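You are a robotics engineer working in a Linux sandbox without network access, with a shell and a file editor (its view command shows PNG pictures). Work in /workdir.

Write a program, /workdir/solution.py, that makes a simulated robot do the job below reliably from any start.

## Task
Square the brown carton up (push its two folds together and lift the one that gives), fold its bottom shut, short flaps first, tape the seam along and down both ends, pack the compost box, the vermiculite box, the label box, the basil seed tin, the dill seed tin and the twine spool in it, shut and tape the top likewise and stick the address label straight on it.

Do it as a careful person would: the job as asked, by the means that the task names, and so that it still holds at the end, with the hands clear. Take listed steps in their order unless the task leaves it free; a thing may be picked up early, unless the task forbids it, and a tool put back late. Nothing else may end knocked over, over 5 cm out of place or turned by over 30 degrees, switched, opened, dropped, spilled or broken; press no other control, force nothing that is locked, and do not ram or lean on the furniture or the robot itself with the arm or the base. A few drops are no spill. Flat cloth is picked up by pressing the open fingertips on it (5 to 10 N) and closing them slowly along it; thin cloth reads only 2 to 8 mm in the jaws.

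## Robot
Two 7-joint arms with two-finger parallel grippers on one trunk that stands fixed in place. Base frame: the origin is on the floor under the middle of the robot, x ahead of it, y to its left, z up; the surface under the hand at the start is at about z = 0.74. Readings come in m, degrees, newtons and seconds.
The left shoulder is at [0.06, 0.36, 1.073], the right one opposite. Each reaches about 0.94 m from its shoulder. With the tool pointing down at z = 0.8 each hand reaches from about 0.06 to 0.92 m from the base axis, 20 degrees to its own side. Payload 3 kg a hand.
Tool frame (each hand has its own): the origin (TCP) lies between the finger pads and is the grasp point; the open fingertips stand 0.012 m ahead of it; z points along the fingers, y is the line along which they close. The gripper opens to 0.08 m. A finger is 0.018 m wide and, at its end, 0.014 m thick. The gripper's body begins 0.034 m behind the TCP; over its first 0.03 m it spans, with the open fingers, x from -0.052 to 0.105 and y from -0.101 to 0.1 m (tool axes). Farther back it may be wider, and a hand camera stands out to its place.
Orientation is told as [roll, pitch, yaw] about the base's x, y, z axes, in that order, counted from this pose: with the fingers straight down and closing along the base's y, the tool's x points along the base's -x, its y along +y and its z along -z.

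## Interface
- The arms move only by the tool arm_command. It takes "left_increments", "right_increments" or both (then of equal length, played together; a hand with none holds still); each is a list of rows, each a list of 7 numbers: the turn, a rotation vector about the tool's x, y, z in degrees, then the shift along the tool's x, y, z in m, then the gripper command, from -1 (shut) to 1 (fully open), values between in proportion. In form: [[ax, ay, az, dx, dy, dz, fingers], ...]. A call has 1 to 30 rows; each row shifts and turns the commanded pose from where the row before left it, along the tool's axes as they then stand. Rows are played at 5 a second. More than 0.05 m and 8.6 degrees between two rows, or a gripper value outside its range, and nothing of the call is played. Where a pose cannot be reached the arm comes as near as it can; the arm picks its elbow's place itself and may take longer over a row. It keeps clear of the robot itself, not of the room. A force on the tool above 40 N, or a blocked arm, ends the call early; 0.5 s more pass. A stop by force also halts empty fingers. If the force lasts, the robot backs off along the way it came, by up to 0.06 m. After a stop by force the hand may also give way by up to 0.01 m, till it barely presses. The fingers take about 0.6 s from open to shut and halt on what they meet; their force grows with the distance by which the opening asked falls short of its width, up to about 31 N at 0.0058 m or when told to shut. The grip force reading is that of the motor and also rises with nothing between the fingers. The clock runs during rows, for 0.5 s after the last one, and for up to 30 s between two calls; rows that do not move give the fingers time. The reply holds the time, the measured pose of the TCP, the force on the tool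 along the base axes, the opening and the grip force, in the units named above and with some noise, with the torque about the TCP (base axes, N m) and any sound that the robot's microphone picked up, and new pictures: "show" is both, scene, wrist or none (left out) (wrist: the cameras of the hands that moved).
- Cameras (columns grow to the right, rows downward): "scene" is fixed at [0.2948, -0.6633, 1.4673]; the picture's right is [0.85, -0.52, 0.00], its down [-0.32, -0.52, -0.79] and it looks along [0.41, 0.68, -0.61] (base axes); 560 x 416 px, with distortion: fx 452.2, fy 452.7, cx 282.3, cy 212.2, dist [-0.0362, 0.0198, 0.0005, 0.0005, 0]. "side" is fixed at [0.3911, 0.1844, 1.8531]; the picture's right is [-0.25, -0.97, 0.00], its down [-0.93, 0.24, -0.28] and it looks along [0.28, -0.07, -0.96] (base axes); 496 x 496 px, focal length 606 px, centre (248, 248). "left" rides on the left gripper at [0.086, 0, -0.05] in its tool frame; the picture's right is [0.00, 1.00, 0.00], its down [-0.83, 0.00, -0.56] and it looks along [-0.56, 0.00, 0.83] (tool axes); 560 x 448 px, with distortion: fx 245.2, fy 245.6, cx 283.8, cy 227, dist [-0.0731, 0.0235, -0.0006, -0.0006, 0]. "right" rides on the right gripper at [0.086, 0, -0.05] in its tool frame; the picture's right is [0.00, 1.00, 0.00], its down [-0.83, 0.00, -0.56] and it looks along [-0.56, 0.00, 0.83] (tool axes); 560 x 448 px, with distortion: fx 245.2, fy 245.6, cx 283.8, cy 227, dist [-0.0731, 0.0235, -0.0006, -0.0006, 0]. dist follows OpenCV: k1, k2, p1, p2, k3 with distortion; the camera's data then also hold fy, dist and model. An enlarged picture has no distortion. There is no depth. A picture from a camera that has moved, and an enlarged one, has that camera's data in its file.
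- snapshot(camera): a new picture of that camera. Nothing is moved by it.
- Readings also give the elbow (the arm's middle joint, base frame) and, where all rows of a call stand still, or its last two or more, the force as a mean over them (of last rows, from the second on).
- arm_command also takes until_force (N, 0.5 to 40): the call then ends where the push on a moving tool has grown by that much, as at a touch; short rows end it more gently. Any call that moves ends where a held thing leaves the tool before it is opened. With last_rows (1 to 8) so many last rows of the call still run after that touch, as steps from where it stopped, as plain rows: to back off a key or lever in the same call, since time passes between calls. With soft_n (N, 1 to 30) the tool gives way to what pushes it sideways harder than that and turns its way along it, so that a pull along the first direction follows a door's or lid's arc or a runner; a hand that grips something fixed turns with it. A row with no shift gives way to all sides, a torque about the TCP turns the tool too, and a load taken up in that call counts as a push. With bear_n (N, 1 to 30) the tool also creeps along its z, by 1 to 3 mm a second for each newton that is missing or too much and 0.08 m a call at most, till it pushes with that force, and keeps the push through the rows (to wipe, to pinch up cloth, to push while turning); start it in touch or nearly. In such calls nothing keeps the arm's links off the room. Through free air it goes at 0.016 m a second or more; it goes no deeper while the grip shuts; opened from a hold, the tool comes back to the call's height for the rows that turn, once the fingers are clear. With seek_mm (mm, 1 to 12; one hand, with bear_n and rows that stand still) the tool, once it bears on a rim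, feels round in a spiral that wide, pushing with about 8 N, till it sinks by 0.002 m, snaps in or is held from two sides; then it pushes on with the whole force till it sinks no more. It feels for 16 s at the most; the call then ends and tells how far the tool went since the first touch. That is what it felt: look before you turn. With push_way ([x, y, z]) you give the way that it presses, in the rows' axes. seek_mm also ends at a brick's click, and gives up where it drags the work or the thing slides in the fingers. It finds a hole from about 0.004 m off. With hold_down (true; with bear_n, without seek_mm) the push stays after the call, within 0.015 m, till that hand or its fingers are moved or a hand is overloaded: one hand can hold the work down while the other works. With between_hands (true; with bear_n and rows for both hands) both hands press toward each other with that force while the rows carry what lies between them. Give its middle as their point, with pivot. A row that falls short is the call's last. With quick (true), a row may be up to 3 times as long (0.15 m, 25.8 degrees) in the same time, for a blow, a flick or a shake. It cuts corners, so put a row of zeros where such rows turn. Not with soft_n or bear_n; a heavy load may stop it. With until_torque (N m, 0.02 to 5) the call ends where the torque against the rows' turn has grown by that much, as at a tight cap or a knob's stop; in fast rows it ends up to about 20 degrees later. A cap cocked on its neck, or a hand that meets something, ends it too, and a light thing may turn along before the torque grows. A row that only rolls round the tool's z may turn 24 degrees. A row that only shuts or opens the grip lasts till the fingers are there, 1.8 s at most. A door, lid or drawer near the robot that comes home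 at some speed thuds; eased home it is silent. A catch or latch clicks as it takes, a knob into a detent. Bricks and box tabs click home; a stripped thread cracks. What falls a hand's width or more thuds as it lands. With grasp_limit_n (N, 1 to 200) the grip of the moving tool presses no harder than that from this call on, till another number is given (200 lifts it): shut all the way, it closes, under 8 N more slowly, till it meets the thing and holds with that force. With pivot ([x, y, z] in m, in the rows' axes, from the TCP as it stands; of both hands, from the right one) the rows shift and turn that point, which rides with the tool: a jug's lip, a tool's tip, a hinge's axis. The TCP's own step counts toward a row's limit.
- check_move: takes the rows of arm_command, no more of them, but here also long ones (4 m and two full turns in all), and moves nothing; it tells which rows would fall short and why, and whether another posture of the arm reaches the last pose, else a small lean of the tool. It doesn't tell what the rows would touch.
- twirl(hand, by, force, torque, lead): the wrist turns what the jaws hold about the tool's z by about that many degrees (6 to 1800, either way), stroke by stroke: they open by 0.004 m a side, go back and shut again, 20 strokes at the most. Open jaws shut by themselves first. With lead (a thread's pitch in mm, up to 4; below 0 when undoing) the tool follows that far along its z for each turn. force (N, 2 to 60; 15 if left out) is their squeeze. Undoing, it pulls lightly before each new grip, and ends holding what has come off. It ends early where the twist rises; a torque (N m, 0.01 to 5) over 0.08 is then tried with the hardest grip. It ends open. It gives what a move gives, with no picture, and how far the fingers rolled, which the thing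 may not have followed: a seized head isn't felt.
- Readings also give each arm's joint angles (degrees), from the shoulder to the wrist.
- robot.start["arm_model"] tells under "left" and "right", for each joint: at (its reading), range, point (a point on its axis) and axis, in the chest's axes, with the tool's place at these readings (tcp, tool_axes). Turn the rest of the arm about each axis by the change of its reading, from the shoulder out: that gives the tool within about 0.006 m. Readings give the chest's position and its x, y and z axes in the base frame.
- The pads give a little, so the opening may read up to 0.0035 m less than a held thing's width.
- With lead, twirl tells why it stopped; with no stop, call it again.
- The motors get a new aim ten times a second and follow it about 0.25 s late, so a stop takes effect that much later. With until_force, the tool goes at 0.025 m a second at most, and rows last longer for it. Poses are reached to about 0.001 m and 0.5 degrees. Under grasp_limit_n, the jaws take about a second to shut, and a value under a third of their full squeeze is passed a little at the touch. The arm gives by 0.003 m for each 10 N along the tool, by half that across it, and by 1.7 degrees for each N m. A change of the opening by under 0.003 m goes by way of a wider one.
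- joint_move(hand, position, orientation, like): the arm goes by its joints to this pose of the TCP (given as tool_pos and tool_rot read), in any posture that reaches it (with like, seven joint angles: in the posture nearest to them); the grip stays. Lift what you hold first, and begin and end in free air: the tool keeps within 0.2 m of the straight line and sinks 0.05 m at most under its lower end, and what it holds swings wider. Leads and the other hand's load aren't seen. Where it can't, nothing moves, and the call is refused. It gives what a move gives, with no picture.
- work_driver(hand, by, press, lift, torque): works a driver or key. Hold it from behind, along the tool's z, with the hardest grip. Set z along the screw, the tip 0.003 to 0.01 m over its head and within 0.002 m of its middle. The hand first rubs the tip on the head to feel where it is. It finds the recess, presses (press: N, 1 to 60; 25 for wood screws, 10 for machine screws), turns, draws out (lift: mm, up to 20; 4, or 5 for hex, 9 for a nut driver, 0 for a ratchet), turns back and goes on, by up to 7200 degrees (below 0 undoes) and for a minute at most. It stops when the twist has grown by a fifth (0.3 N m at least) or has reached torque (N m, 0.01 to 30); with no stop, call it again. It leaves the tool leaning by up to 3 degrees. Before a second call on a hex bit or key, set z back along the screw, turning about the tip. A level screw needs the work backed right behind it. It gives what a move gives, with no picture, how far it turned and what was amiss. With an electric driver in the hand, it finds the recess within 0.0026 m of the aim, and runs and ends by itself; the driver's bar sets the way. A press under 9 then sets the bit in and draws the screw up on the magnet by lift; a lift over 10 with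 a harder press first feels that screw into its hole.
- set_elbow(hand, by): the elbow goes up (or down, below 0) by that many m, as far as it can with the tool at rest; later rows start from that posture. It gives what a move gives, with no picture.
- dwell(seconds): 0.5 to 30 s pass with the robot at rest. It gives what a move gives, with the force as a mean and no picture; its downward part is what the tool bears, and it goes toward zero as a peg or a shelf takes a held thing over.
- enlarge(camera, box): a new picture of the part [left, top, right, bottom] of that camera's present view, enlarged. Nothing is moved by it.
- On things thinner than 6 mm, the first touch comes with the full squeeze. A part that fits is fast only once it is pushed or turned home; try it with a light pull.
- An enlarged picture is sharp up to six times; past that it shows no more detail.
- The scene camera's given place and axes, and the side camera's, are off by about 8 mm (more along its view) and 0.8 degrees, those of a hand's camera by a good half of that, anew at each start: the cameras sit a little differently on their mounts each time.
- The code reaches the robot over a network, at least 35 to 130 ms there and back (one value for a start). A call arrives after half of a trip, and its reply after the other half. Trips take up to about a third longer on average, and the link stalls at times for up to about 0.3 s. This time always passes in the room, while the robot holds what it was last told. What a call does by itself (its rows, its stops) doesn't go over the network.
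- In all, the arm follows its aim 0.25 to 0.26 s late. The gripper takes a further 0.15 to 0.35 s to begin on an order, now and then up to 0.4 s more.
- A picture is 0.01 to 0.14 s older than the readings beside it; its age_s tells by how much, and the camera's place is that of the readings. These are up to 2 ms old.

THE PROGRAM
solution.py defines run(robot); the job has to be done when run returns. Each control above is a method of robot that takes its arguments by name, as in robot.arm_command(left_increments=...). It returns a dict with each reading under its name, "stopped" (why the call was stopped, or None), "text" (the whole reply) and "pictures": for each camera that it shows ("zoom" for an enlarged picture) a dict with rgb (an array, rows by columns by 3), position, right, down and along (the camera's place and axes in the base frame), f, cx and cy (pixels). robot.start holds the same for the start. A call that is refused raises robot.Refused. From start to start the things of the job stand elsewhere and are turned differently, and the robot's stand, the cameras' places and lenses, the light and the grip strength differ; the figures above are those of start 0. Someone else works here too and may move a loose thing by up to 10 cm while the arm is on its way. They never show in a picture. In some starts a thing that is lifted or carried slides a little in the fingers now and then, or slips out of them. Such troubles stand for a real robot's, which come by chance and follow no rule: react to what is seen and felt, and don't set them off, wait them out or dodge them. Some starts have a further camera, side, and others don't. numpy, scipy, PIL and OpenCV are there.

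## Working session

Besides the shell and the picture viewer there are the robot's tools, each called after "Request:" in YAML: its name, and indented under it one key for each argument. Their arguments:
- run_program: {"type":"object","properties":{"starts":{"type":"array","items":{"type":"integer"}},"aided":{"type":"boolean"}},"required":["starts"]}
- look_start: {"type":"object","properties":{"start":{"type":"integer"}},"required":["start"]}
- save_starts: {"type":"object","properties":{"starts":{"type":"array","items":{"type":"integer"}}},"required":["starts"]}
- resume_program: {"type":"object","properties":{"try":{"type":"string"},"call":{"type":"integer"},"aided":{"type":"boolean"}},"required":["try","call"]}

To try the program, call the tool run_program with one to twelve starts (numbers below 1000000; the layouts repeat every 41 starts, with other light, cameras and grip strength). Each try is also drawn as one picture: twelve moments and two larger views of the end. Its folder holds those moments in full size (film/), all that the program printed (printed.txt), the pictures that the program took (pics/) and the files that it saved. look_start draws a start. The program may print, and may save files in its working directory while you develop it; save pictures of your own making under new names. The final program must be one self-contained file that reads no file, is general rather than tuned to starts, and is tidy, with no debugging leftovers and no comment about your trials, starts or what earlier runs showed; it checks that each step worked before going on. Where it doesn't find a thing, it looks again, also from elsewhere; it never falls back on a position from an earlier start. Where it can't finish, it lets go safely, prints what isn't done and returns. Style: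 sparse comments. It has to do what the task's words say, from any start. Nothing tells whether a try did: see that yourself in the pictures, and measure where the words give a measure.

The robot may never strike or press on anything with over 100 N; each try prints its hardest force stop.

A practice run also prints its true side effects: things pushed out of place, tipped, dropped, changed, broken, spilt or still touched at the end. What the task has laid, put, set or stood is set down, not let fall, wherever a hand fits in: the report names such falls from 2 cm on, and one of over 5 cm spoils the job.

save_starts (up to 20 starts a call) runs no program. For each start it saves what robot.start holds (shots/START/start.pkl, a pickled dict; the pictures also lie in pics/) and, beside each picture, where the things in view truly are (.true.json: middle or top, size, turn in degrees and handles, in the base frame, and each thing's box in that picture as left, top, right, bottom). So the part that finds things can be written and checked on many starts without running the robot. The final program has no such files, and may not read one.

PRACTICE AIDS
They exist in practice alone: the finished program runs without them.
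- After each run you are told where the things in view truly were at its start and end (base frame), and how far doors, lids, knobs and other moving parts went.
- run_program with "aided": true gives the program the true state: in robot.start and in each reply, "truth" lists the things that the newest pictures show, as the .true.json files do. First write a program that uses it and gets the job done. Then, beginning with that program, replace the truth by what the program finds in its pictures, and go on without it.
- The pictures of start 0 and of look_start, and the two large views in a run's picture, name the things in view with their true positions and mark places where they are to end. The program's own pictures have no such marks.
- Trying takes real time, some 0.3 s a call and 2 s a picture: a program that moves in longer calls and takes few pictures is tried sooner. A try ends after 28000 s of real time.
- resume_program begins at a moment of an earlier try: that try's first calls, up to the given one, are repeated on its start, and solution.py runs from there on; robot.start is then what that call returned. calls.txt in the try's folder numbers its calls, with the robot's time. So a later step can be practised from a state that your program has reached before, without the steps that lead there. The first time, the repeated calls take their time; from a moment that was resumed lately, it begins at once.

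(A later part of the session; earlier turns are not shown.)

```bash
cd /workdir; cat src/c_see.py src/d_things.py
```

```text
# ---------------------------------------------------------------- seeing

CELL = 0.004
BARE = 0.075


def block(x0, x1, y0, y1, z0, z1):
    return np.array([(x, y, z) for x in (x0, x1) for y in (y0, y1) for z in (z0, z1)])


def slab(length, width, height):
    return block(-length / 2, length / 2, -width / 2, width / 2, 0, height)


def drum(x, y, r, z0, z1):
    return np.array([(x + r * cos(a), y + r * sin(a), z) for a in range(0, 360, 15) for z in (z0, z1)])


def hull(points):
    return cv2.convexHull(np.ascontiguousarray(points[:, :2], np.float32), returnPoints=False)[:, 0]


def depths(polygon, points):
    inward = unit(np.roll(polygon, -1, 0) - polygon)[:, ::-1] * (-1, 1)
    return points[:, :2] @ inward.T - (polygon * inward).sum(1)


def depth_in(polygon, points):
    """How far the points lie inside a convex counter-clockwise polygon (below zero: outside)."""
    return depths(polygon, points).min(1)


def placed(points, pose):
    c, s = cos(pose[2]), sin(pose[2])
    return points @ vec((c, s, 0), (-s, c, 0), (0, 0, 1)) + (pose[0], pose[1], TABLE)


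def ground(points, pose):
    points = placed(points, pose)[:, :2]
    return points[hull(points)]


class Thing:
    """Convex parts on the table; the pose is x, y, yaw and any shape values."""

    def __init__(self, name, colour, parts, period, face=None, veils=(), sided=False):
        self.name, self.colour, self.parts, self.period, self.sided = name, colour, parts, period, sided
        self.face = face or parts[:1]
        self.veils = list(veils)
        self.pose = None

    def shape(self, pose):
        return self.parts

    def contrast(self, view):
        return view.busy

    def telling(self, views):
        """How well the pictures bear out which end is which."""
        return agreement(self, views)[1]

    def centre(self, height=0.0):
        return vec(self.pose[0], self.pose[1], TABLE + height)

    def axis(self):
        return heading(self.pose[2])

    def bodies(self):
        return self.shape(self.pose) + self.veils

    def footprint(self, pose=None):
        return ground(np.vstack(self.bodies()), self.pose if pose is None else pose)


class View:
    """A hand camera's picture, with colours measured against the bare table.

    The mount holds the camera's own turn and shift errors and the shift of its arm's readings.
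    """

    def __init__(self, picture, mount, gap, bare):
        self.eye = vec(*picture['position'])
        self.axes = np.array([picture[k] for k in ('right', 'down', 'along')], float)
        self.focal = vec(picture['f'], picture.get('fy', picture['f']))
        self.middle = vec(picture['cx'], picture['cy'])
        self.lens = picture.get('dist', [0] * 5)
        self.mount = mount
        log = np.log(cv2.GaussianBlur(picture['rgb'].astype(np.float32), (0, 0), 0.7) + 6)
        tone = np.dstack([log[..., 0] - log[..., 1], log[..., 2] - log[..., 1], log[..., 1]])
        self.clear = np.zeros(tone.shape[:2], np.uint8)
        self.clear[3:-3, 3:-3] = 1
        for side in (1, -1):
            finger = np.vstack([block(-0.013, 0.013, gap / 2 - 0.003, gap / 2 + 0.02, -0.005, 0.015),
                                block(-0.02, 0.02, gap / 2 - 0.003, gap / 2 + 0.045, -0.04, -0.02)])
            outline = self.distort((finger * (1, side, 1) - CAMERA) @ CAMERA_AXES)
            cv2.fillConvexPoly(self.clear, outline[hull(outline)].astype(np.int32), 0)
        values, seen = self.sample(tone, grid(0.22, 0.95, -0.55, 0.55, TABLE, 0.008).reshape(-1, 3))
        values = values[seen]
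        if len(values) > 50:
            greenest = np.median(values[values[:, 0] <= np.percentile(values[:, 0], 20)], 0)
            if bare is None or dist(greenest[:2], bare[:2]) < 0.16:
                bare = greenest
                for _ in range(4):
                    alike = np.hypot(*(values - bare)[:, :2].T) < 0.06
                    bare = np.median(values[alike], 0) if alike.any() else bare
        self.bare = bare
        self.tone = (tone - bare).astype(np.float32)
        self.busy = cv2.morphologyEx(np.hypot(self.tone[..., 0], self.tone[..., 1]), cv2.MORPH_CLOSE, np.ones((3, 3)))
        self.empty = (self.busy < 0.06) & (np.abs(self.tone[..., 2] + 0.2) < 0.5)

    def local(self, points, mount=None):
        m = self.mount if mount is None else mount
        p = (points + m[6:] - self.eye) @ self.axes.T
        return p @ vec((1, m[2], -m[1]), (-m[2], 1, m[0]), (m[1], -m[0], 1)) + m[3:6]

    def distort(self, p):
        x, y = np.clip(p[..., :2] / np.maximum(p[..., 2:], 0.01), -2.5, 2.5).T
        k1, k2, p1, p2, k3 = self.lens
        r2 = x * x + y * y
        gain = 1 + r2 * (k1 + r2 * (k2 + r2 * k3))
        bent = [x * gain + 2 * p1 * x * y + p2 * (r2 + 2 * x * x), y * gain + p1 * (r2 + 2 * y * y) + 2 * p2 * x * y]
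        return np.array(bent).T * self.focal + self.middle

    def pixels(self, points, mount=None):
        return self.distort(self.local(points, mount))

    def sample(self, image, points):
        """The image's values where the points show, and which of them are in view."""
        h, w = self.clear.shape
        at = np.clip(self.pixels(points).round(), 0, (w - 1, h - 1)).astype(int)
        return image[at[..., 1], at[..., 0]], self.clear[at[..., 1], at[..., 0]] > 0

    def likeness(self, colour):
        low, high = vec(*colour).T
        return ((self.tone > low) & (self.tone < high)).all(-1)

    def outline(self, thing, pose):
        """Points on the thing's silhouette, as weights on its corners, with outward pixel normals."""
        parts = thing.shape(pose)
        solids = [placed(p, pose) for p in parts + thing.veils]
        local = [self.local(s) for s in solids]
        flat = [p[:, :2] / np.maximum(p[:, 2:], 0.01) for p in local]
        rings = [hull(f) for f in flat]
        corners = np.vstack(solids[:len(parts)])
        weights, tangents, first = [], [], 0
        for k, part in enumerate(parts):
            for i, j in zip(rings[k], np.roll(rings[k], -1)):
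                if min(local[k][i, 2], local[k][j, 2]) < 0.03:
                    continue
                n = int(min(30, 1 + dist(flat[k][i], flat[k][j]) * self.focal[0] / 6))
                share = (np.arange(n) + 0.5) / n
                w = np.zeros((n, len(corners)))
                w[:, first + i], w[:, first + j] = 1 - share, share
                p = self.local(w @ corners)
                free = np.ones(n, bool)
                for other, ring in enumerate(rings):
                    if other != k:
                        free &= depth_in(flat[other][ring], p[:, :2] / p[:, 2:]) < 0.001
                weights.append(w[free])
                tangents += [unit(solids[k][j] - solids[k][i])] * int(free.sum())
            first += len(part)
        if not tangents:
            return np.zeros((0, len(corners))), np.zeros((0, 2)), np.zeros((0, 2))
        weights = np.vstack(weights)
        at = self.pixels(weights @ corners)
        along = unit(self.pixels(weights @ corners + 0.001 * np.array(tangents)) - at)
        seen = self.sample(self.clear, weights @ corners)[1]
        return weights[seen], at[seen], (along[:, ::-1] * (1, -1))[seen]

    def edges(self, image, at, normal, reach):
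        """Offset along each normal to the nearest drop of the image; nan if none, inf if all is bare."""
        t = np.arange(-reach - 4, reach + 3.1, 0.5)
        where = (at[:, None] + normal[:, None] * t[:, None]).T[::-1]
        value = map_coordinates(image, where, order=1, mode='nearest').T
        clear = map_coordinates(self.clear, where, order=0).T > 0
        window = np.lib.stride_tricks.sliding_window_view(value, 15, axis=1)
        drop = (window[..., 7:9] > BARE).all(-1) & (window[..., 9:] <= BARE).all(-1)
        drop &= np.lib.stride_tricks.sliding_window_view(clear, 15, axis=1).all(-1)
        best = np.where(drop, np.abs(t[8:-6] - 1), 1e3).argmin(1)
        rows = np.arange(len(at))
        w = window[rows, best]
        half = (w[:, 1:9].max(1) + w[:, 11:].mean(1)) / 2
        last = 13 - (w[:, 13::-1] >= half[:, None]).argmax(1)
        part = (w[rows, last] - half) / (w[rows, last] - w[rows, last + 1] + 1e-9)
        offset = t[best + last] + 0.5 * np.clip(part, 0, 1)
        empty = value[:, np.abs(t + 2).argmin()] <= BARE
        return np.where(drop.any(1), offset, np.where(empty, np.inf, np.nan))


def grid(x0, x1, y0, y1, z, step=CELL):
    x, y = np.meshgrid(np.arange(x0, x1, step), np.arange(y0, y1, step))
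    return np.dstack([x, y, np.full(x.shape, z)])


def fit(things, views, reaches, mounts=()):
    """Fits the things' poses, and the given camera mounts, to their silhouettes."""
    cuts = np.cumsum([len(t.pose) for t in things] + [9] * len(mounts))[:-1]
    spread = np.concatenate([vec(0.03, 0.03, *[20] * (len(t.pose) - 2)) for t in things]
                            + [np.repeat((0.006, 0.004, 0.001), 3)] * len(mounts))
    prior = np.concatenate([t.pose for t in things] + [np.zeros(9)] * len(mounts))
    x = np.concatenate([t.pose for t in things] + list(mounts))
    index = np.split(np.arange(len(x)), cuts)
    for reach in reaches:
        rows, misses = [np.zeros((0, len(x)))], [[]]
        for view in views:
            own = [index[len(things) + i] for i, m in enumerate(mounts) if m is view.mount]
            for k, thing in enumerate(things):
                weights, at, normal = view.outline(thing, thing.pose)
                offset = view.edges(thing.contrast(view), at, normal, reach) if len(at) else np.zeros(0)
                ok = np.isfinite(offset)
                slope = np.zeros((ok.sum(), len(x)))
                for i in np.concatenate([index[k]] + own) if ok.any() else ():
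                    y = x.copy()
                    y[i] += spread[i] / 100
                    corners = placed(np.vstack(thing.shape(y[index[k]])), y[index[k]])
                    moved = view.pixels(weights[ok] @ corners, y[own[0]] if own else None)
                    slope[:, i] = ((moved - at[ok]) * normal[ok]).sum(1) * 100
                rows.append(slope)
                misses.append(offset[ok])
        slope, miss = np.vstack(rows), np.concatenate(misses)
        step = np.zeros(len(x))
        for width in (reach, reach / 2, reach / 4, reach / 5):
            weighted = slope.T / (1 + ((miss - slope @ step) / width) ** 2)
            step = np.linalg.solve(weighted @ slope + np.eye(len(x)), weighted @ miss + (prior - x) / spread)
        x = x + step * spread
        for thing, i in zip(things, index):
            thing.pose = x[i]
        for mount, i in zip(mounts, index[len(things):]):
            mount[:] = x[i]


def agreement(thing, views, tolerance=1.5):
    """Share of the telling silhouette points that lie on an edge, and the share of all points."""
    good = telling = total = 0
    for view in views:
        _, at, normal = view.outline(thing, thing.pose)
        if len(at):
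            offset = view.edges(thing.contrast(view), at, normal, 8)
            slack = max(tolerance, 0.0025 * view.focal[0] / dist(view.eye, thing.centre()))
            good += (np.abs(offset) < slack).sum()
            telling += (~np.isnan(offset)).sum()
            total += len(at)
    return good / max(telling, 8), good / max(total, 8)


def candidates(thing, views, table, near, taken):
    """Poses at which the thing's coloured face fits the pictures, best first."""
    x0, x1, y0, y1 = (0.1, 1.1, -0.8, 0.8) if near is None else np.repeat(near[:2], 2) + 0.36 * vec(-1, 1, -1, 1)
    cells = grid(x0, x1, y0, y1, TABLE + thing.face[0][:, 2].max())
    votes, count = np.zeros((2, *cells.shape[:2]), np.float32)
    for view in views:
        alike, seen = view.sample(view.likeness(thing.colour) - 0.3 * view.empty, cells)
        weight = seen / np.maximum(np.linalg.norm(cells - view.eye, axis=-1), 0.2) ** 2
        votes += alike * weight
        count += weight
    heat = votes / (count + 0.2)
    heat[depth_in(table, cells.reshape(-1, 3)).reshape(heat.shape) < -0.03] = -0.1
    pixel = lambda points, x, y: ((points[:, :2] - (x, y)) / CELL).round().astype(np.int32)
    for other in taken:
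        cv2.fillConvexPoly(heat, pixel(other.footprint(), x0, y0), -0.1)
    size = int(np.abs(np.vstack(thing.face)[:, :2]).max() * 1.42 / CELL) + 5
    scores = []
    yaws = np.arange(0, max(thing.period, 1), 10)
    for yaw in yaws:
        inside = np.zeros((2 * size + 1,) * 2, np.uint8)
        for face in thing.face:
            cv2.fillConvexPoly(inside, pixel(ground(face, (0, 0, yaw)), -size * CELL, -size * CELL), 1)
        rim = cv2.dilate(inside, np.ones((9, 9))) - cv2.dilate(inside, np.ones((3, 3)))
        kernel = inside / inside.sum() - 0.8 * rim / rim.sum()
        scores.append(cv2.filter2D(heat, -1, kernel, borderType=cv2.BORDER_CONSTANT))
    best, which = np.max(scores, 0), np.argmax(scores, 0)
    if near is not None:
        best[np.linalg.norm(cells[..., :2] - near[:2], axis=-1) > 0.2] = 0
    for _ in range(3):
        i, j = np.unravel_index(best.argmax(), best.shape)
        if best[i, j] < 0.12:
            return
        yield vec(*cells[i, j, :2], yaws[which[i, j]])
        cv2.circle(best, (int(j), int(i)), 8, 0, -1)


def follow(thing, views):
    """Refits a thing that is expected to be about where it was."""
    before = thing.pose
    fit([thing], views, (14, 10, 6, 4, 3))
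    sure, share = agreement(thing, views)
    if sure > 0.7 and share > 0.25:
        return True
    thing.pose = before
    return False


def find(thing, views, table, near=None, taken=(), tolerance=1.5):
    before = thing.pose
    for pose in candidates(thing, views, table, near, taken):
        tried = []
        for flip in (0, 180) if thing.sided else (0,):
            thing.pose = pose + (0, 0, flip)
            if before is not None and not thing.sided and thing.period:
                thing.pose = vec(*pose[:2], before[2] + wrap(pose[2] - before[2], thing.period), *before[3:])
            fit([thing], views, (14, 10, 6, 4))
            tried.append((thing.telling(views) if thing.sided else 0, thing.pose))
        thing.pose = max(tried, key=lambda t: t[0])[1]
        sure, share = agreement(thing, views, tolerance)
        if sure > 0.7 and share > 0.3:
            return True
    thing.pose = before
    return False


def bare_cells(views):
    """Points of the table that the pictures show bare."""
    cells = grid(0.1, 1.15, -0.85, 0.85, TABLE, 0.008)
    votes = 0
    for view in views:
        bare, seen = view.sample(view.empty, cells)
        votes = votes + (bare & seen)
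    bare = cv2.morphologyEx((votes > 0).astype(np.uint8), cv2.MORPH_OPEN, np.ones((3, 3)))
    _, labels, stats, _ = cv2.connectedComponentsWithStats(bare)
    if len(stats) < 2:
        raise Failed('the table is not in sight')
    return cells[labels == 1 + stats[1:, cv2.CC_STAT_AREA].argmax()]


# ---------------------------------------------------------------- the things of the job

# Colours: ranges of log(red/green), log(blue/green) and log(green) over the table's.
BROWN = ((0.17, 0.55), (-0.32, 0.03), (-1.2, 0.4))
YELLOW = ((0.1, 0.42), (-1.2, -0.28), (-0.6, 0.8))
WHITE = ((0.0, 0.24), (0.07, 0.33), (0.2, 1.2))
GREEN = ((-0.9, -0.1), (-0.5, 0.05), (-0.9, 0.5))
BLUE = ((-0.7, 0.03), (0.3, 1.3), (-0.9, 0.4))
RED = ((0.6, 1.8), (-0.08, 0.4), (-1.5, 0.2))
CREAM = ((0.06, 0.22), (-0.01, 0.14), (-0.3, 0.6))


class Good(Thing):
    """The slot is its place in the carton; the hold is how far off its middle, how slanted and how deep it is gripped."""

    def __init__(self, name, colour, size, slot, hold, round_=False):
        parts = [drum(0, 0, size[0] / 2, 0, size[2]) if round_ else slab(*size)]
        super().__init__(name, colour, parts, 0 if round_ else 180)
        self.size, self.slot, self.hold = size, slot, hold

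    def contrast(self, view):
        return cv2.morphologyEx(view.busy, cv2.MORPH_CLOSE, np.ones((5, 5)))


class Flat(Thing):
    """The flat carton; its x runs from the fold that stays down to the fold that gives."""

    def __init__(self):
        profile = ((-1, 0), (-1, 0.007), (-0.17, 0.0128), (1, 0.0128), (1, 0.0053), (0.17, 0))
        parts = [np.array([(x * length, k * width, z) for x, z in profile for k in (1, -1)])
                 for length, width in ((0.181, 0.0505), (0.1775, 0.1263))]
        super().__init__('flat carton', BROWN, parts, 180, face=[slab(0.356, 0.252, 0.012)], sided=True)

    def telling(self, views):
        """Darkness where the slits between the upper layer's flaps should be."""
        points = np.array([[(x, k * y, 0.011) for x in np.arange(-0.038, -0.022, 0.001)]
                           for y in np.arange(0.062, 0.12, 0.008) for k in (1, -1)])
        found = [view.sample(view.tone[..., 2], placed(points, self.pose)) for view in views]
        dark = np.concatenate([(np.median(light, 1) - light.min(1))[seen.all(1)] for light, seen in found])
        return dark.sum() / (len(dark) + 3)


class Label(Thing):
    """The label on its feeder; its x runs from the overhanging end to the far one."""

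    def __init__(self):
        super().__init__('address label', WHITE, [block(-0.057, 0.057, -0.038, 0.038, 0.075, 0.075)], 180, sided=True)

    def bodies(self):
        return [block(-0.057, 0.088, -0.06, 0.06, 0, 0.076)]

    def telling(self, views):
        """The feeder goes on beyond the label's far end, so no table shows there."""
        points = placed(grid(0.064, 0.08, -0.045, 0.045, 0.07), self.pose)
        found = [view.sample(view.empty, points) for view in views]
        empty = np.concatenate([bare[seen] for bare, seen in found])
        return -empty.sum() / (len(empty) + 3)

    def contrast(self, view):
        light = cv2.morphologyEx(view.tone[..., 2], cv2.MORPH_CLOSE, np.ones((5, 5)))
        return 0.4 * np.maximum(light, -0.3)


HALF_LENGTH, HALF_WIDTH, HALF_HEIGHT = 0.1085, 0.0785, 0.0545
CARD, FLAP = 0.0035, 0.075
LONG_HINGE, SHORT_HINGE = 0.051, 0.047


class Carton(Thing):
    """The opened carton; after the yaw its pose holds its skew and the angles of the upper flaps (90: shut)."""

    def __init__(self):
        super().__init__('carton', BROWN, None, 180, face=[slab(0.217, 0.157, 0.005)])
        self.middle = HALF_WIDTH

    def expect(self, place, yaw, middle, short=0, long=0):
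        self.middle = middle
        self.face = [slab(0.217, 0.25 if middle == HALF_WIDTH else 0.157, 0.005)]
        self.pose = vec(place[0], place[1], yaw, 0, short, short, long, long)

    def shape(self, pose):
        skew = math.tan(math.radians(pose[3]))
        if self.middle == HALF_WIDTH:
            parts = [block(-0.105, 0.105, -0.126, 0.126, 0, 0.157), block(-0.1085, 0.1085, -0.122, 0.122, CARD, 0.1535)]
            return [p @ vec((1, 0, 0), (0, 1, 0), (sin(pose[3]), 0, cos(pose[3]))) for p in parts]
        rim = self.middle + LONG_HINGE
        parts = [block(-0.1085, 0.1085, -0.0785, 0.0785, max(0, rim - 0.104), rim - 0.002)]
        if self.middle > HALF_WIDTH:
            parts += [block(-0.105, 0.105, -0.0785, 0.0785, 0, 0.08), block(-0.1085, 0.1085, -0.075, 0.075, 0.004, 0.08)]
        for out, angle, reach, span, z in zip((-X, X, -Y, Y), pose[4:], (0.105, 0.105, 0.075, 0.075),
                                              (0.072, 0.072, 0.104, 0.104), rim - vec(0.004, 0.004, 0, 0)):
            axes = vec(cos(angle) * Z - sin(angle) * out, np.cross(Z, out), sin(angle) * Z + cos(angle) * out)
            parts.append(reach * out + z * Z + block(0, FLAP, -span, span, 0, CARD) @ axes)
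        return [p @ vec((1, 0, 0), (skew, 1, 0), (0, 0, 1)) for p in parts]


GUN_MIDDLE = vec(0.139, -0.0515, 0)  # from the roller, whose x runs toward the handle's end


def make_things():
    handle, roll, roller, hub, plate, guide = (part - GUN_MIDDLE for part in (
        block(0.1615, 0.292, -0.0452, -0.0228, 0.0155, 0.0425), drum(0.1036, -0.06, 0.055, 0.005, 0.053),
        drum(0, 0, 0.0117, 0.004, 0.054), drum(0.1036, -0.06, 0.036, 0.05, 0.053), block(0.012, 0.168, -0.06, 0, 0, 0.01),
        np.vstack([drum(0.012, -0.02, 0.01, 0.004, 0.054), drum(0.07, -0.08, 0.01, 0.004, 0.054)])))
    gun = Thing('tape gun', RED, [handle, roll, roller], 360, face=[handle, hub], veils=[plate, guide])
    easel = [np.array([(x, y, z) for x in (-0.211, 0.211) for y, z in profile]) for profile in
             (((-0.0965, 0), (0.052, 0.265), (0.054, 0.264)), ((-0.0965, 0), (0.098, 0), (0.01, 0.19)))]
    leaflet = Thing('leaflet', CREAM, easel, 180, face=[slab(0.42, 0.19, 0.005)], sided=True)
    goods = [Good('compost box', BROWN, (0.078, 0.052, 0.04), (-0.05, -0.018), (0.022, 25, 0.009)),
             Good('vermiculite box', YELLOW, (0.07, 0.045, 0.036), (0.05, -0.022), (0.02, 32, 0.009)),
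             Good('label box', WHITE, (0.098, 0.028, 0.02), (-0.05, 0.031), (0.038, 31, 0.009)),
             Good('basil seed tin', GREEN, (0.045, 0.045, 0.025), (-0.04, -0.018), (0, 0, 0.013), True),
             Good('dill seed tin', BLUE, (0.045, 0.045, 0.025), (0.016, -0.022), (0, 0, 0.013), True),
             Good('twine spool', BROWN, (0.042, 0.042, 0.04), (0.05, 0.025), (0, 0, 0.007), True)]
    return Flat(), gun, Label(), leaflet, goods
```

```bash
cd /workdir; cat src/e_plan.py; sed -n 1,330p src/f_job.py
```

```text
# ---------------------------------------------------------------- finding room

# Where both arms work well on the standing carton, and the table space that they need there and for squaring.
STANDS = [vec(x, y, -55) for x, y in ((0.46, -0.035), (0.43, -0.03), (0.40, -0.02))]
STAND_ZONE = vec((-0.21, -0.19, 0), (0.285, -0.19, 0), (0.285, 0.1, 0), (0.23, 0.16, 0), (-0.21, 0.16, 0))
SQUARE_ZONE = vec(*[(x, k * y, 0) for x, y in ((-0.335, 0.04), (-0.25, 0.128), (0.22, 0.128), (0.3, 0.04)) for k in (1, -1)])
PEEL_ZONE = block(-0.225, -0.125, -0.032, 0.032, 0, 0)

Grasp = namedtuple('Grasp', 'spot bearing pitch width opening')
GUN_GRIP, GUN_PITCH = 0.18, 25
GUN_GRASP = Grasp(vec(GUN_GRIP - TIP * sin(GUN_PITCH), -0.034, 0.032 - TIP * cos(GUN_PITCH)) - GUN_MIDDLE,
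                  180, GUN_PITCH, 0.023, 0.06)


def facing(d):
    """Gives each hand the one of the two opposite directions that lies on its side."""
    d = d if d[1] + 0.3 * d[0] > 0 else -d
    return {'left': d, 'right': -d}


def apart(a, b):
    """The gap between two convex polygons, below zero if they overlap."""
    return -min(depths(a, b).max(0).min(), depths(b, a).max(0).min())


def hand_points(gap):
    fingers = [(x, k * (gap / 2 + y * thick), z) for x in (-0.009, 0, 0.009) for k in (1, -1) for y in (0, 1)
               for z, thick in ((TIP, 0.014), (0, 0.018), (-0.011, 0.022), (-0.022, 0.026))]
    body = [(k * x, y, z) for y in np.linspace(-0.102, 0.102, 15) for k in (1, -1)
            for x, z in ((0.02, -0.034), (0.03, -0.06), (0.03, -0.105))]
    camera = [(x, y, z) for y in (-0.016, 0, 0.016) for x, z in
              ((-0.052, -0.042), (-0.052, -0.078), (0.05, -0.05), (0.075, -0.04), (0.097, -0.048), (0.109, -0.067))]
    wrist = [(r * cos(a), r * sin(a), z) for a in range(0, 360, 30) for r, z in ((0.06, -0.13), (0.08, -0.19), (0.11, -0.23))]
    return np.array(fingers + body + camera + wrist)


def walls(things):
    return [ConvexHull(placed(body, t.pose)).equations for t in things for body in t.bodies()]


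def room(pose, obstacles):
    points = pose[0] + hand_points(pose[2]) @ pose[1].T
    gaps = [(points @ planes[:, :3].T + planes[:, 3]).max(1).min() for planes in obstacles]
    return min(gaps + [4 * (points[:, 2].min() - TABLE)])


def hand_pose(place, grasp):
    d = heading(place[2] + grasp.bearing)
    R = frame(-Z * cos(grasp.pitch) + d * sin(grasp.pitch), d)
    return placed(grasp.spot, place) - TIP * R[:, 2], R, grasp.opening


def good_grasps(good, packing):
    """For packing, a box is taken aslant near one end, so that it reaches down to the carton's floor."""
    length, width, height = good.size
    ways = [(b, width) for b in (range(0, 360, 30) if good.period == 0 else (0, 180))]
    if not packing and good.period and length < 0.072:
        ways += [(90, length), (270, length)]
    holds = [good.hold] if packing else [(0, pitch, min(0.02, height - 0.009)) for pitch in (0, 14, 28)]
    return [Grasp((height - depth) * Z - back * heading(b), b, pitch, w, min(OPEN, w + slack))
            for b, w in ways for back, pitch, depth in holds for slack in (0.022, 0.013)]


def good_touches(good):
    return [Grasp(good.size[2] * Z, b, pitch, 0.002, 0.002) for b in range(0, 360, 30) for pitch in (0, 14, 28)]


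def best_grasp(place, grasps, obstacles, hands=HANDS, least=6):
    best = (-np.inf, None)
    for grasp in grasps:
        pose = hand_pose(place, grasp)
        free = min(room(pose, obstacles), room(shifted(pose, 0.06 * Z), obstacles))
        for hand in hands if free > 0.004 else ():
            (q, margin), (_, above) = (natural(hand, pose[0] + up * Z, pose[1]) for up in (0, 0.07))
            if min(margin, above) > least:
                score = (min(margin, above, 24) / 12 + min(free, 0.016) / 0.008 + 20 * (grasp.opening - grasp.width)
                         - grasp.pitch / 50 - abs(q[6] + 60) / 300 - abs(q[4]) / 100
                         - 2 * dist(pose[0][:2], SHOULDER[hand][:2]))
                best = max(best, (score, (hand, grasp)), key=lambda b: b[0])
    return best[1]


def flat_touches(pose):
    left = 0 if facing(heading(pose[2]))['left'] @ heading(pose[2]) > 0 else 180
    return {h: Grasp(0.12 * heading(b) + 0.0115 * Z, b, 0, 0.06, 0.06) for h, b in zip(HANDS, (left, 180 - left))}


def moved(thing, pose, shift=0.012, spin=8):
    return dist(thing.pose[:2], pose[:2]) > shift or thing.period > 0 and abs(wrap(thing.pose[2] - pose[2])) > spin


def drag_path(start, goal, lag):
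    spin = wrap(goal[2] - start[2])
    return [vec(*(start[:2] + (goal[:2] - start[:2]) * t), start[2] + spin * t ** lag) for t in np.linspace(0, 1, 13)]


def plan_work(flat, loose, stuck, fixed, table):
    """Picks the places for squaring and for standing the carton that have the fewest things in the way."""
    loose, stuck, fixed = ([t.footprint() for t in things] for things in (loose, stuck, fixed))

    def stuck_in(zones):
        return sum(min(apart(zone, shape) for zone in zones) < 0.015 for shape in stuck)

    def cost(zones):
        gaps = [min(apart(zone, shape) for zone in zones) for shape in fixed + loose]
        return (sum(300 * max(0, 0.015 - gap) for gap in gaps[:len(fixed)])
                + sum(gap < 0.015 for gap in gaps[len(fixed):]))

    stand = min(STANDS, key=lambda s: (STANDS[0][0] - s[0]) * 50 + cost([ground(STAND_ZONE, s)]))
    outline, plans = flat.parts[1], []
    for x, y, yaw, flip, lag in itertools.product((0.42, 0.47, 0.52), (-0.07, -0.02, 0.03), (-60, -75, -90), (0, 180), (0.6, 1, 2)):
        goal = vec(x, y, yaw + flip)
        spin = abs(wrap(goal[2] - flat.pose[2]))
        left_end = heading(flat.pose[2] + flat_touches(goal)['left'].bearing)
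        if spin < 105 and left_end[1] > -0.1 and depth_in(table, flat.footprint(goal)).min() > 0:
            path = drag_path(flat.pose, goal, lag)
            swept, needed = [ground(outline, p) for p in path[2::2]], [ground(SQUARE_ZONE, goal), ground(STAND_ZONE, stand)]
            effort = spin / 200 + dist(goal[:2], stand[:2]) * 3 + abs(lag - 1) / 20
            plans.append((cost(swept + needed) + 5 * stuck_in(swept) + effort, goal, lag, swept, needed))
    if not plans:
        raise Failed('there is no room to square the carton')
    return (stand, *min(plans, key=lambda p: p[0])[1:])


# ---------------------------------------------------------------- hand poses at the carton

def on_flap(hinge, out, angle, radius, lean, inside=False):
    """Fingertips on a flap's outer or inner face, so far from its hinge."""
    R = leaning(out, lean)
    along = cos(angle) * Z - sin(angle) * out
    normal = (-1 if inside else 1) * (sin(angle) * Z + cos(angle) * out)
    if inside == (angle > -lean) and angle != -lean:
        edge = hinge + FLAP * along + (FLAP - radius) * R[:, 2]
        return outer_tip_at(edge, R, 0.03) if inside else inner_tip_at(edge + CARD * normal, R, 0.03)
    clear = 0.009 * abs(R[:, 0] @ normal) + (0 if inside else CARD)
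    return hinge + radius * along + clear * normal - TIP * R[:, 2], R, 0.03


def folding(hinge, out, angle, radius, lean):
    return on_flap(hinge, out, angle, np.interp(angle, (-40, 0, 80), (0.056, 0.052, radius)),
                   np.interp(angle, (0, 60), (0, lean)))


def steps(start, end, by):
    return [*np.arange(start, end, by), end]


def gun_pose(roller, along, tilt):
    """The hand's pose with the roller at a point and the handle tilted from upright toward along."""
    handle, roll = sin(tilt) * along + cos(tilt) * Z, sin(tilt) * Z - cos(tilt) * along
    R = frame(np.cross(handle, roll) * cos(GUN_PITCH) - handle * sin(GUN_PITCH), -handle)
    return roller + GUN_GRIP * handle + 0.034 * roll, R


def pinching(tip, toward, dip):
    R = frame(toward * cos(dip) - Z * sin(dip), np.cross(toward, Z))
    return tip - TIP * R[:, 2], R


# ---------------------------------------------------------------- the job

SURVEYS = [[((0.36, 0.25, 1.17), (0.62, 0.25), (0, 1)), ((0.5, 0.4, 1.17), (0.68, 0.22), (1, 1)),
            ((0.66, 0.46, 1.17), (0.62, 0.16), (1, 0)), ((0.72, 0.24, 1.17), (0.5, 0.2), (0, -1)),
            ((0.5, 0.24, 1.15), (0.46, 0.2), (1, -1))],
           [((0.4, 0.2, 1.16), (0.45, 0.42), (-1, 1)), ((0.6, 0.38, 1.16), (0.85, 0.4), (0, 1)),
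            ((0.62, 0.22, 1.17), (0.8, 0.1), (1, 1)), ((0.36, 0.3, 1.17), (0.38, 0.12), (1, 0))]]
RETRIES = 3


class Job:
    def __init__(self, robot):
        self.arms = Arms(robot)
        self.flat, self.gun, self.label, self.leaflet, self.goods = make_things()
        self.carton = Carton()
        self.bare = dict.fromkeys(HANDS)
        self.table = self.stand = self.front = self.held = None
        self.zones, self.packed, self.homes = [], [], {}
        self.holding = False

    # ------------------------------------------------------------ looking

    def view(self, hand):
        picture = self.arms.robot.snapshot(camera=hand)['pictures'][hand]
        view = View(picture, self.arms.mount[hand], self.arms.gap(hand), self.bare[hand])
        self.bare[hand] = view.bare
        return view

    def look(self, goals):
        self.arms.travel(goals, self.height(), hold=1)
        return [self.view(h) for h in goals]

    def height(self):
        """The height at which the fingers clear all but the leaflet."""
        if self.carton.pose is None:
            return 0.92
        return max(1.0, placed(np.vstack(self.carton.bodies()), self.carton.pose)[:, 2].max() + 0.085)

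    def rest(self, *hands):
        goals = {h: (vec(0.4, 0.4 * SIDE[h], 1.08), leaning(SIDE[h] * Y, 0)) for h in hands}
        self.arms.travel({h: g for h, g in goals.items()}, self.height())
        for hand in hands:
            self.arms.untwist(hand)

    def free_hands(self):
        return ['right'] if self.holding else HANDS

    def make_way(self, hand):
        if OTHER[hand] in self.free_hands() and self.arms.place(OTHER[hand])[1] * SIDE[hand] > -0.35:
            self.rest(OTHER[hand])

    def scan(self, poses):
        views = []
        for eye, target, right in poses:
            views += self.look({h: (*looking(vec(*eye) * (1, m, 1), vec(target[0], m * target[1], TABLE),
                                             vec(m * right[0], right[1], 0)), OPEN)
                                for h, m in SIDE.items() if h in self.free_hands()})
        return views

    def box(self):
        return self.flat if self.carton.pose is None else self.carton

    def others(self, thing=None):
        things = [self.box(), self.gun, self.label, self.leaflet] + [g for g in self.goods if g not in self.packed]
        return [t for t in things if t is not thing and t.pose is not None]

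    def survey(self):
        """Finds all things, and with them how the cameras sit on the hands."""
        things = [self.flat, self.gun, self.label, self.leaflet] + self.goods
        arms, flat, mounts, views = self.arms, self.flat, list(self.arms.mount.values()), []
        arms.go({h: [(level(p, max(1.12, p[2])), R)] for h, (p, R) in arms.aim.items()})
        for poses in SURVEYS:
            views += self.scan(poses)
            bare = bare_cells(views)
            self.table = bare[hull(bare), :2]
            for thing in things:
                if thing.pose is None and find(thing, views, self.table, taken=self.others(), tolerance=5):
                    if thing is flat:
                        fit([flat], views, (10, 5), mounts)
            fit([t for t in self.others() if t is not self.leaflet], views, (6, 4, 3), mounts)
            missing = [t.name for t in things if t.pose is None]
            if not missing:
                break
        else:
            raise Failed('not found: ' + ', '.join(missing))
        before = flat.pose
        close = self.look({h: (flat.centre(0.14) + 0.13 * m * Y, leaning(m * Y, 0)) for h, m in SIDE.items()})
        fit([flat], close, (14, 10, 6))
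        if agreement(flat, close, 8)[0] > 0.7 and not moved(flat, before):
            flat.pose = before
            fit([t for t in things if t is not self.leaflet], views + close, (10, 6, 4, 3), mounts)
        else:
            self.locate(flat, 'left')
        for hand in HANDS:
            arms.resync(hand)

    def overhead(self, hand, place, height):
        out = level(place - SHOULDER[hand], 0)
        eye = level(SHOULDER[hand] + unit(out) * np.clip(dist(out) - 0.1, 0.3, 0.58), height)
        return (*looking(eye, level(place, TABLE), np.cross(Z, out)), OPEN)

    def locate(self, thing, hand, views=None):
        """Finds a thing again: in the given pictures, else from above its last place, else from all round."""
        def spot(views, near):
            return (follow(thing, views) and (near is not None or not thing.sided)
                    or find(thing, views, self.table, near, self.others(thing)))

        if views and spot(views, thing.pose):
            return
        self.make_way(hand)
        if spot(self.look({hand: self.overhead(hand, thing.centre(), 1.16)}), thing.pose):
            return
        if not any(spot(self.scan(poses), None) for poses in SURVEYS):
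            raise Failed(f'the {thing.name} is not to be found')

    def measure(self):
        """Looks at the carton from both sides; returns its middle, its axis and its cross axis."""
        carton, middle = self.carton, self.frame()[0]
        views = self.look({h: (*looking(level(middle + 0.29 * SIDE[h] * Y, max(1.14, middle[2] + 0.33)),
                                        middle + 0.05 * Z, SIDE[h] * X), OPEN) for h in self.free_hands()})
        if not (follow(carton, views) or find(carton, views, self.table, carton.pose, self.others(carton))):
            raise Failed('the carton is not as it should be')
        return self.frame()

    # ------------------------------------------------------------ handling things

    def choose(self, thing, place=None, packing=False, **options):
        """The best hand and grasp for a thing at a place, or None; for packing, with the open carton standing by."""
        grasps = [GUN_GRASP] if thing is self.gun else good_grasps(thing, packing)
        others = self.others(thing)
        if packing and self.box() is self.flat:
            others[0] = Carton()
            others[0].expect(self.stand, self.stand[2], HALF_HEIGHT, 0, -80)
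        return best_grasp(thing.pose if place is None else place, grasps, walls(others), **options)

    def approach(self, thing, touches, above):
        """Brings the hands over a thing and looks; False if it is no longer where that was planned for."""
        planned = thing.pose
        goals = {h: shifted(hand_pose(planned, t), (above - t.spot[2]) * Z) for h, t in touches.items()}
        self.locate(thing, next(iter(touches)), self.look(goals))
        if moved(thing, planned):
            return False
        if not all(self.arms.arrived(h, goal) for h, goal in goals.items()):
            self.arms.travel(goals, self.height())
        return True

    def take(self, thing, hand, grasp):
        arms = self.arms
        self.make_way(hand)
        above = 0.1 if thing is self.gun else 0.07
        if not self.approach(thing, {hand: grasp}, above):
            return False
        pose = hand_pose(thing.pose, grasp)
        arms.move(hand, shifted(pose, (above - 0.015 - grasp.spot[2]) * Z))
        if not arms.move(hand, pose, until_force=6):
            arms.grip(hand, SHUT)
            if -0.007 < arms.gap(hand) - grasp.width < 0.003:
                self.homes.setdefault(thing, thing.pose)
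                self.held = thing, hand, grasp
                arms.shift(hand, 0.02 * Z, 0.07 * Z, step=0.025, hold=1)
                self.check_hold()
                return True
            arms.grip(hand, grasp.opening)
        arms.shift(hand, 0.07 * Z, step=0.025)
        return False

    def gripping(self):
        _, hand, grasp = self.held
        return self.arms.gap(hand) > grasp.width - 0.009

    def check_hold(self):
        if not self.gripping():
            raise Failed(f'the {self.held[0].name} slipped out of the fingers')

    def set_down(self, place):
        arms, (thing, hand, grasp) = self.arms, self.held
        p, R, opening = hand_pose(place, grasp)
        arms.travel({hand: (p + 0.06 * Z, R)}, self.height())
        arms.move(hand, (p + 0.022 * Z, R), step=0.02)
        arms.move(hand, (p - 0.006 * Z, R), step=0.004, until_force=2.5)
        self.check_hold()
        arms.grip(hand, opening, 3)
        thing.pose, self.held = place, None
        arms.shift(hand, 0.02 * Z, 0.07 * Z, hold=1)
        self.locate(thing, hand, [self.view(hand)])

    def free_place(self, thing, near, zones, spacing, suits, spins=(0,)):
        """The pose nearest to the given one that keeps off the zones and other things, and suits."""
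        shapes = [t.footprint() for t in self.others(thing)]
        offsets = np.vstack([grid(-0.45, 0.45, -0.54, 0.54, spin, 0.015).reshape(-1, 3) for spin in spins])
        places = near + offsets[np.argsort(np.hypot(*offsets.T[:2]) + np.abs(offsets[:, 2]) / 600)]
        inside = (depth_in(self.table, places) > 0.01) & (np.max([depth_in(s, places) for s in zones + shapes], 0) < 0)
        for place in places[inside]:
            shape = thing.footprint(place)
            if (all(apart(shape, zone) > 0.015 for zone in zones) and all(apart(shape, s) > spacing for s in shapes)
                    and depth_in(self.table, shape).min() > (0 if thing is self.gun else 0.04) and suits(place)):
                return place
        raise Failed(f'there is no free place for the {thing.name}')

    def place_aside(self, thing, hand, grasp, near, spacing=0.03):
        obstacles = walls(self.others(thing))

        def suits(place):
            return (best_grasp(place, [grasp], obstacles, [hand], 6 if dist(place, self.homes[thing]) < 0.04 else 14)
                    and (thing is self.gun or self.choose(thing, place, True, least=14)))

        return self.free_place(thing, near, self.zones, spacing, suits, range(-90, 91, 15) if thing.period else (0,))

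    def put_aside(self, thing):
        choice = self.choose(thing)
        if choice is None:
            self.draw_out(thing)
        elif self.take(thing, *choice):
            self.set_down(self.place_aside(thing, *choice, thing.pose))

    def drag(self, thing, touches, path):
        """Slides a thing along a path under the fingertips."""
        arms, sink = self.arms, {}
        arms.go({h: [shifted(hand_pose(thing.pose, t), 0.012 * Z)] for h, t in touches.items()})
        for hand, touch in touches.items():
            pose = hand_pose(thing.pose, touch)
            arms.move(hand, shifted(pose, -0.01 * Z), until_force=4)
            sink[hand] = (arms.place(hand) - pose[0]) * Z - 0.0025 * Z
        arms.go({h: [shifted(hand_pose(p, t), sink[h]) for p in path] for h, t in touches.items()}, step=0.02, sweep=5)
        arms.go({h: arms.by(h, 0.02 * Z, (0.11 if thing is self.flat else 0.06) * Z) for h in touches}, hold=1)
        thing.pose = path[-1]
        self.locate(thing, next(iter(touches)), [self.view(h) for h in touches])

    def draw_out(self, thing):
        """Slides a good that no hand can grip where it lies to where one can."""
        others = self.others(thing)
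        choice = thing is not self.gun and best_grasp(thing.pose, good_touches(thing), walls(others))
        if not choice:
            raise Failed(f'no hand gets at the {thing.name}')
        hand, touch = choice

        def suits(place):
            path = np.linspace(thing.pose, place, 8)[1:]
            return (all(apart(thing.footprint(p), t.footprint()) > 0.003 for p in path for t in others)
                    and self.choose(thing, place, least=10)
                    and all(best_grasp(p, [touch], walls(others), [hand]) for p in path))

        self.make_way(hand)
        if self.approach(thing, {hand: touch._replace(opening=0.06)}, 0.09):
            self.drag(thing, {hand: touch}, [thing.pose] * 2 + [self.free_place(thing, thing.pose, [], 0.015, suits)])

    def clear_zones(self, packing=False):
        """Puts aside what lies in the zones and, if asked, the goods that would be out of reach for packing."""
        for _ in range(16):
            blocking = [t for t in self.others() if (t is self.gun or t in self.goods)
                        and (min(apart(zone, t.footprint()) for zone in self.zones) < 0.01
                             or packing and t is not self.gun and not self.choose(t, packing=True))]
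            if not blocking:
                return
            self.put_aside(next(filter(self.choose, blocking), blocking[0]))
        raise Failed('the work place could not be cleared')

    def put_back(self):
        self.zones = []
        for thing, home in self.homes.items():
            for _ in range(RETRIES):
                choice = thing not in self.packed and moved(thing, home, 0.032, 20) and self.choose(thing)
                if choice and self.take(thing, *choice):
                    self.set_down(self.place_aside(thing, *choice, home, 0.006))
            if thing not in self.packed and moved(thing, home, 0.045, 28):
                raise Failed(f'the {thing.name} is not back in its place')
        self.rest(*HANDS)

    # ------------------------------------------------------------ squaring

    def bring_flat(self):
        """Clears a work place and slides the flat carton there."""
        flat, loose = self.flat, [self.gun] + self.goods
        for _ in range(RETRIES + 1):
            stuck = [t for t in loose if not self.choose(t)]
            self.stand, goal, lag, swept, needed = plan_work(flat, loose, stuck, [self.label, self.leaflet], self.table)
            self.zones = swept + needed
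            for thing in loose * 2:
                if min(apart(zone, thing.footprint()) for zone in swept) < 0.01:
                    self.put_aside(thing)
            touches = flat_touches(goal)
            if min(apart(zone, t.footprint()) for zone in swept for t in loose) > 0.009 and self.approach(flat, touches, 0.12):
                self.drag(flat, touches, drag_path(flat.pose, goal, lag))
                if not moved(flat, goal, 0.02, 8):
                    self.zones = needed
                    self.clear_zones(packing=True)
                    return
        raise Failed('the flat carton did not slide to the work place')

    def wall_pusher(self, crease, u):
        """The pose of the hand that raises the end wall, by that wall's angle."""
        near = min((np.cross(Z, u), np.cross(u, Z)), key=lambda v: v[0])
```

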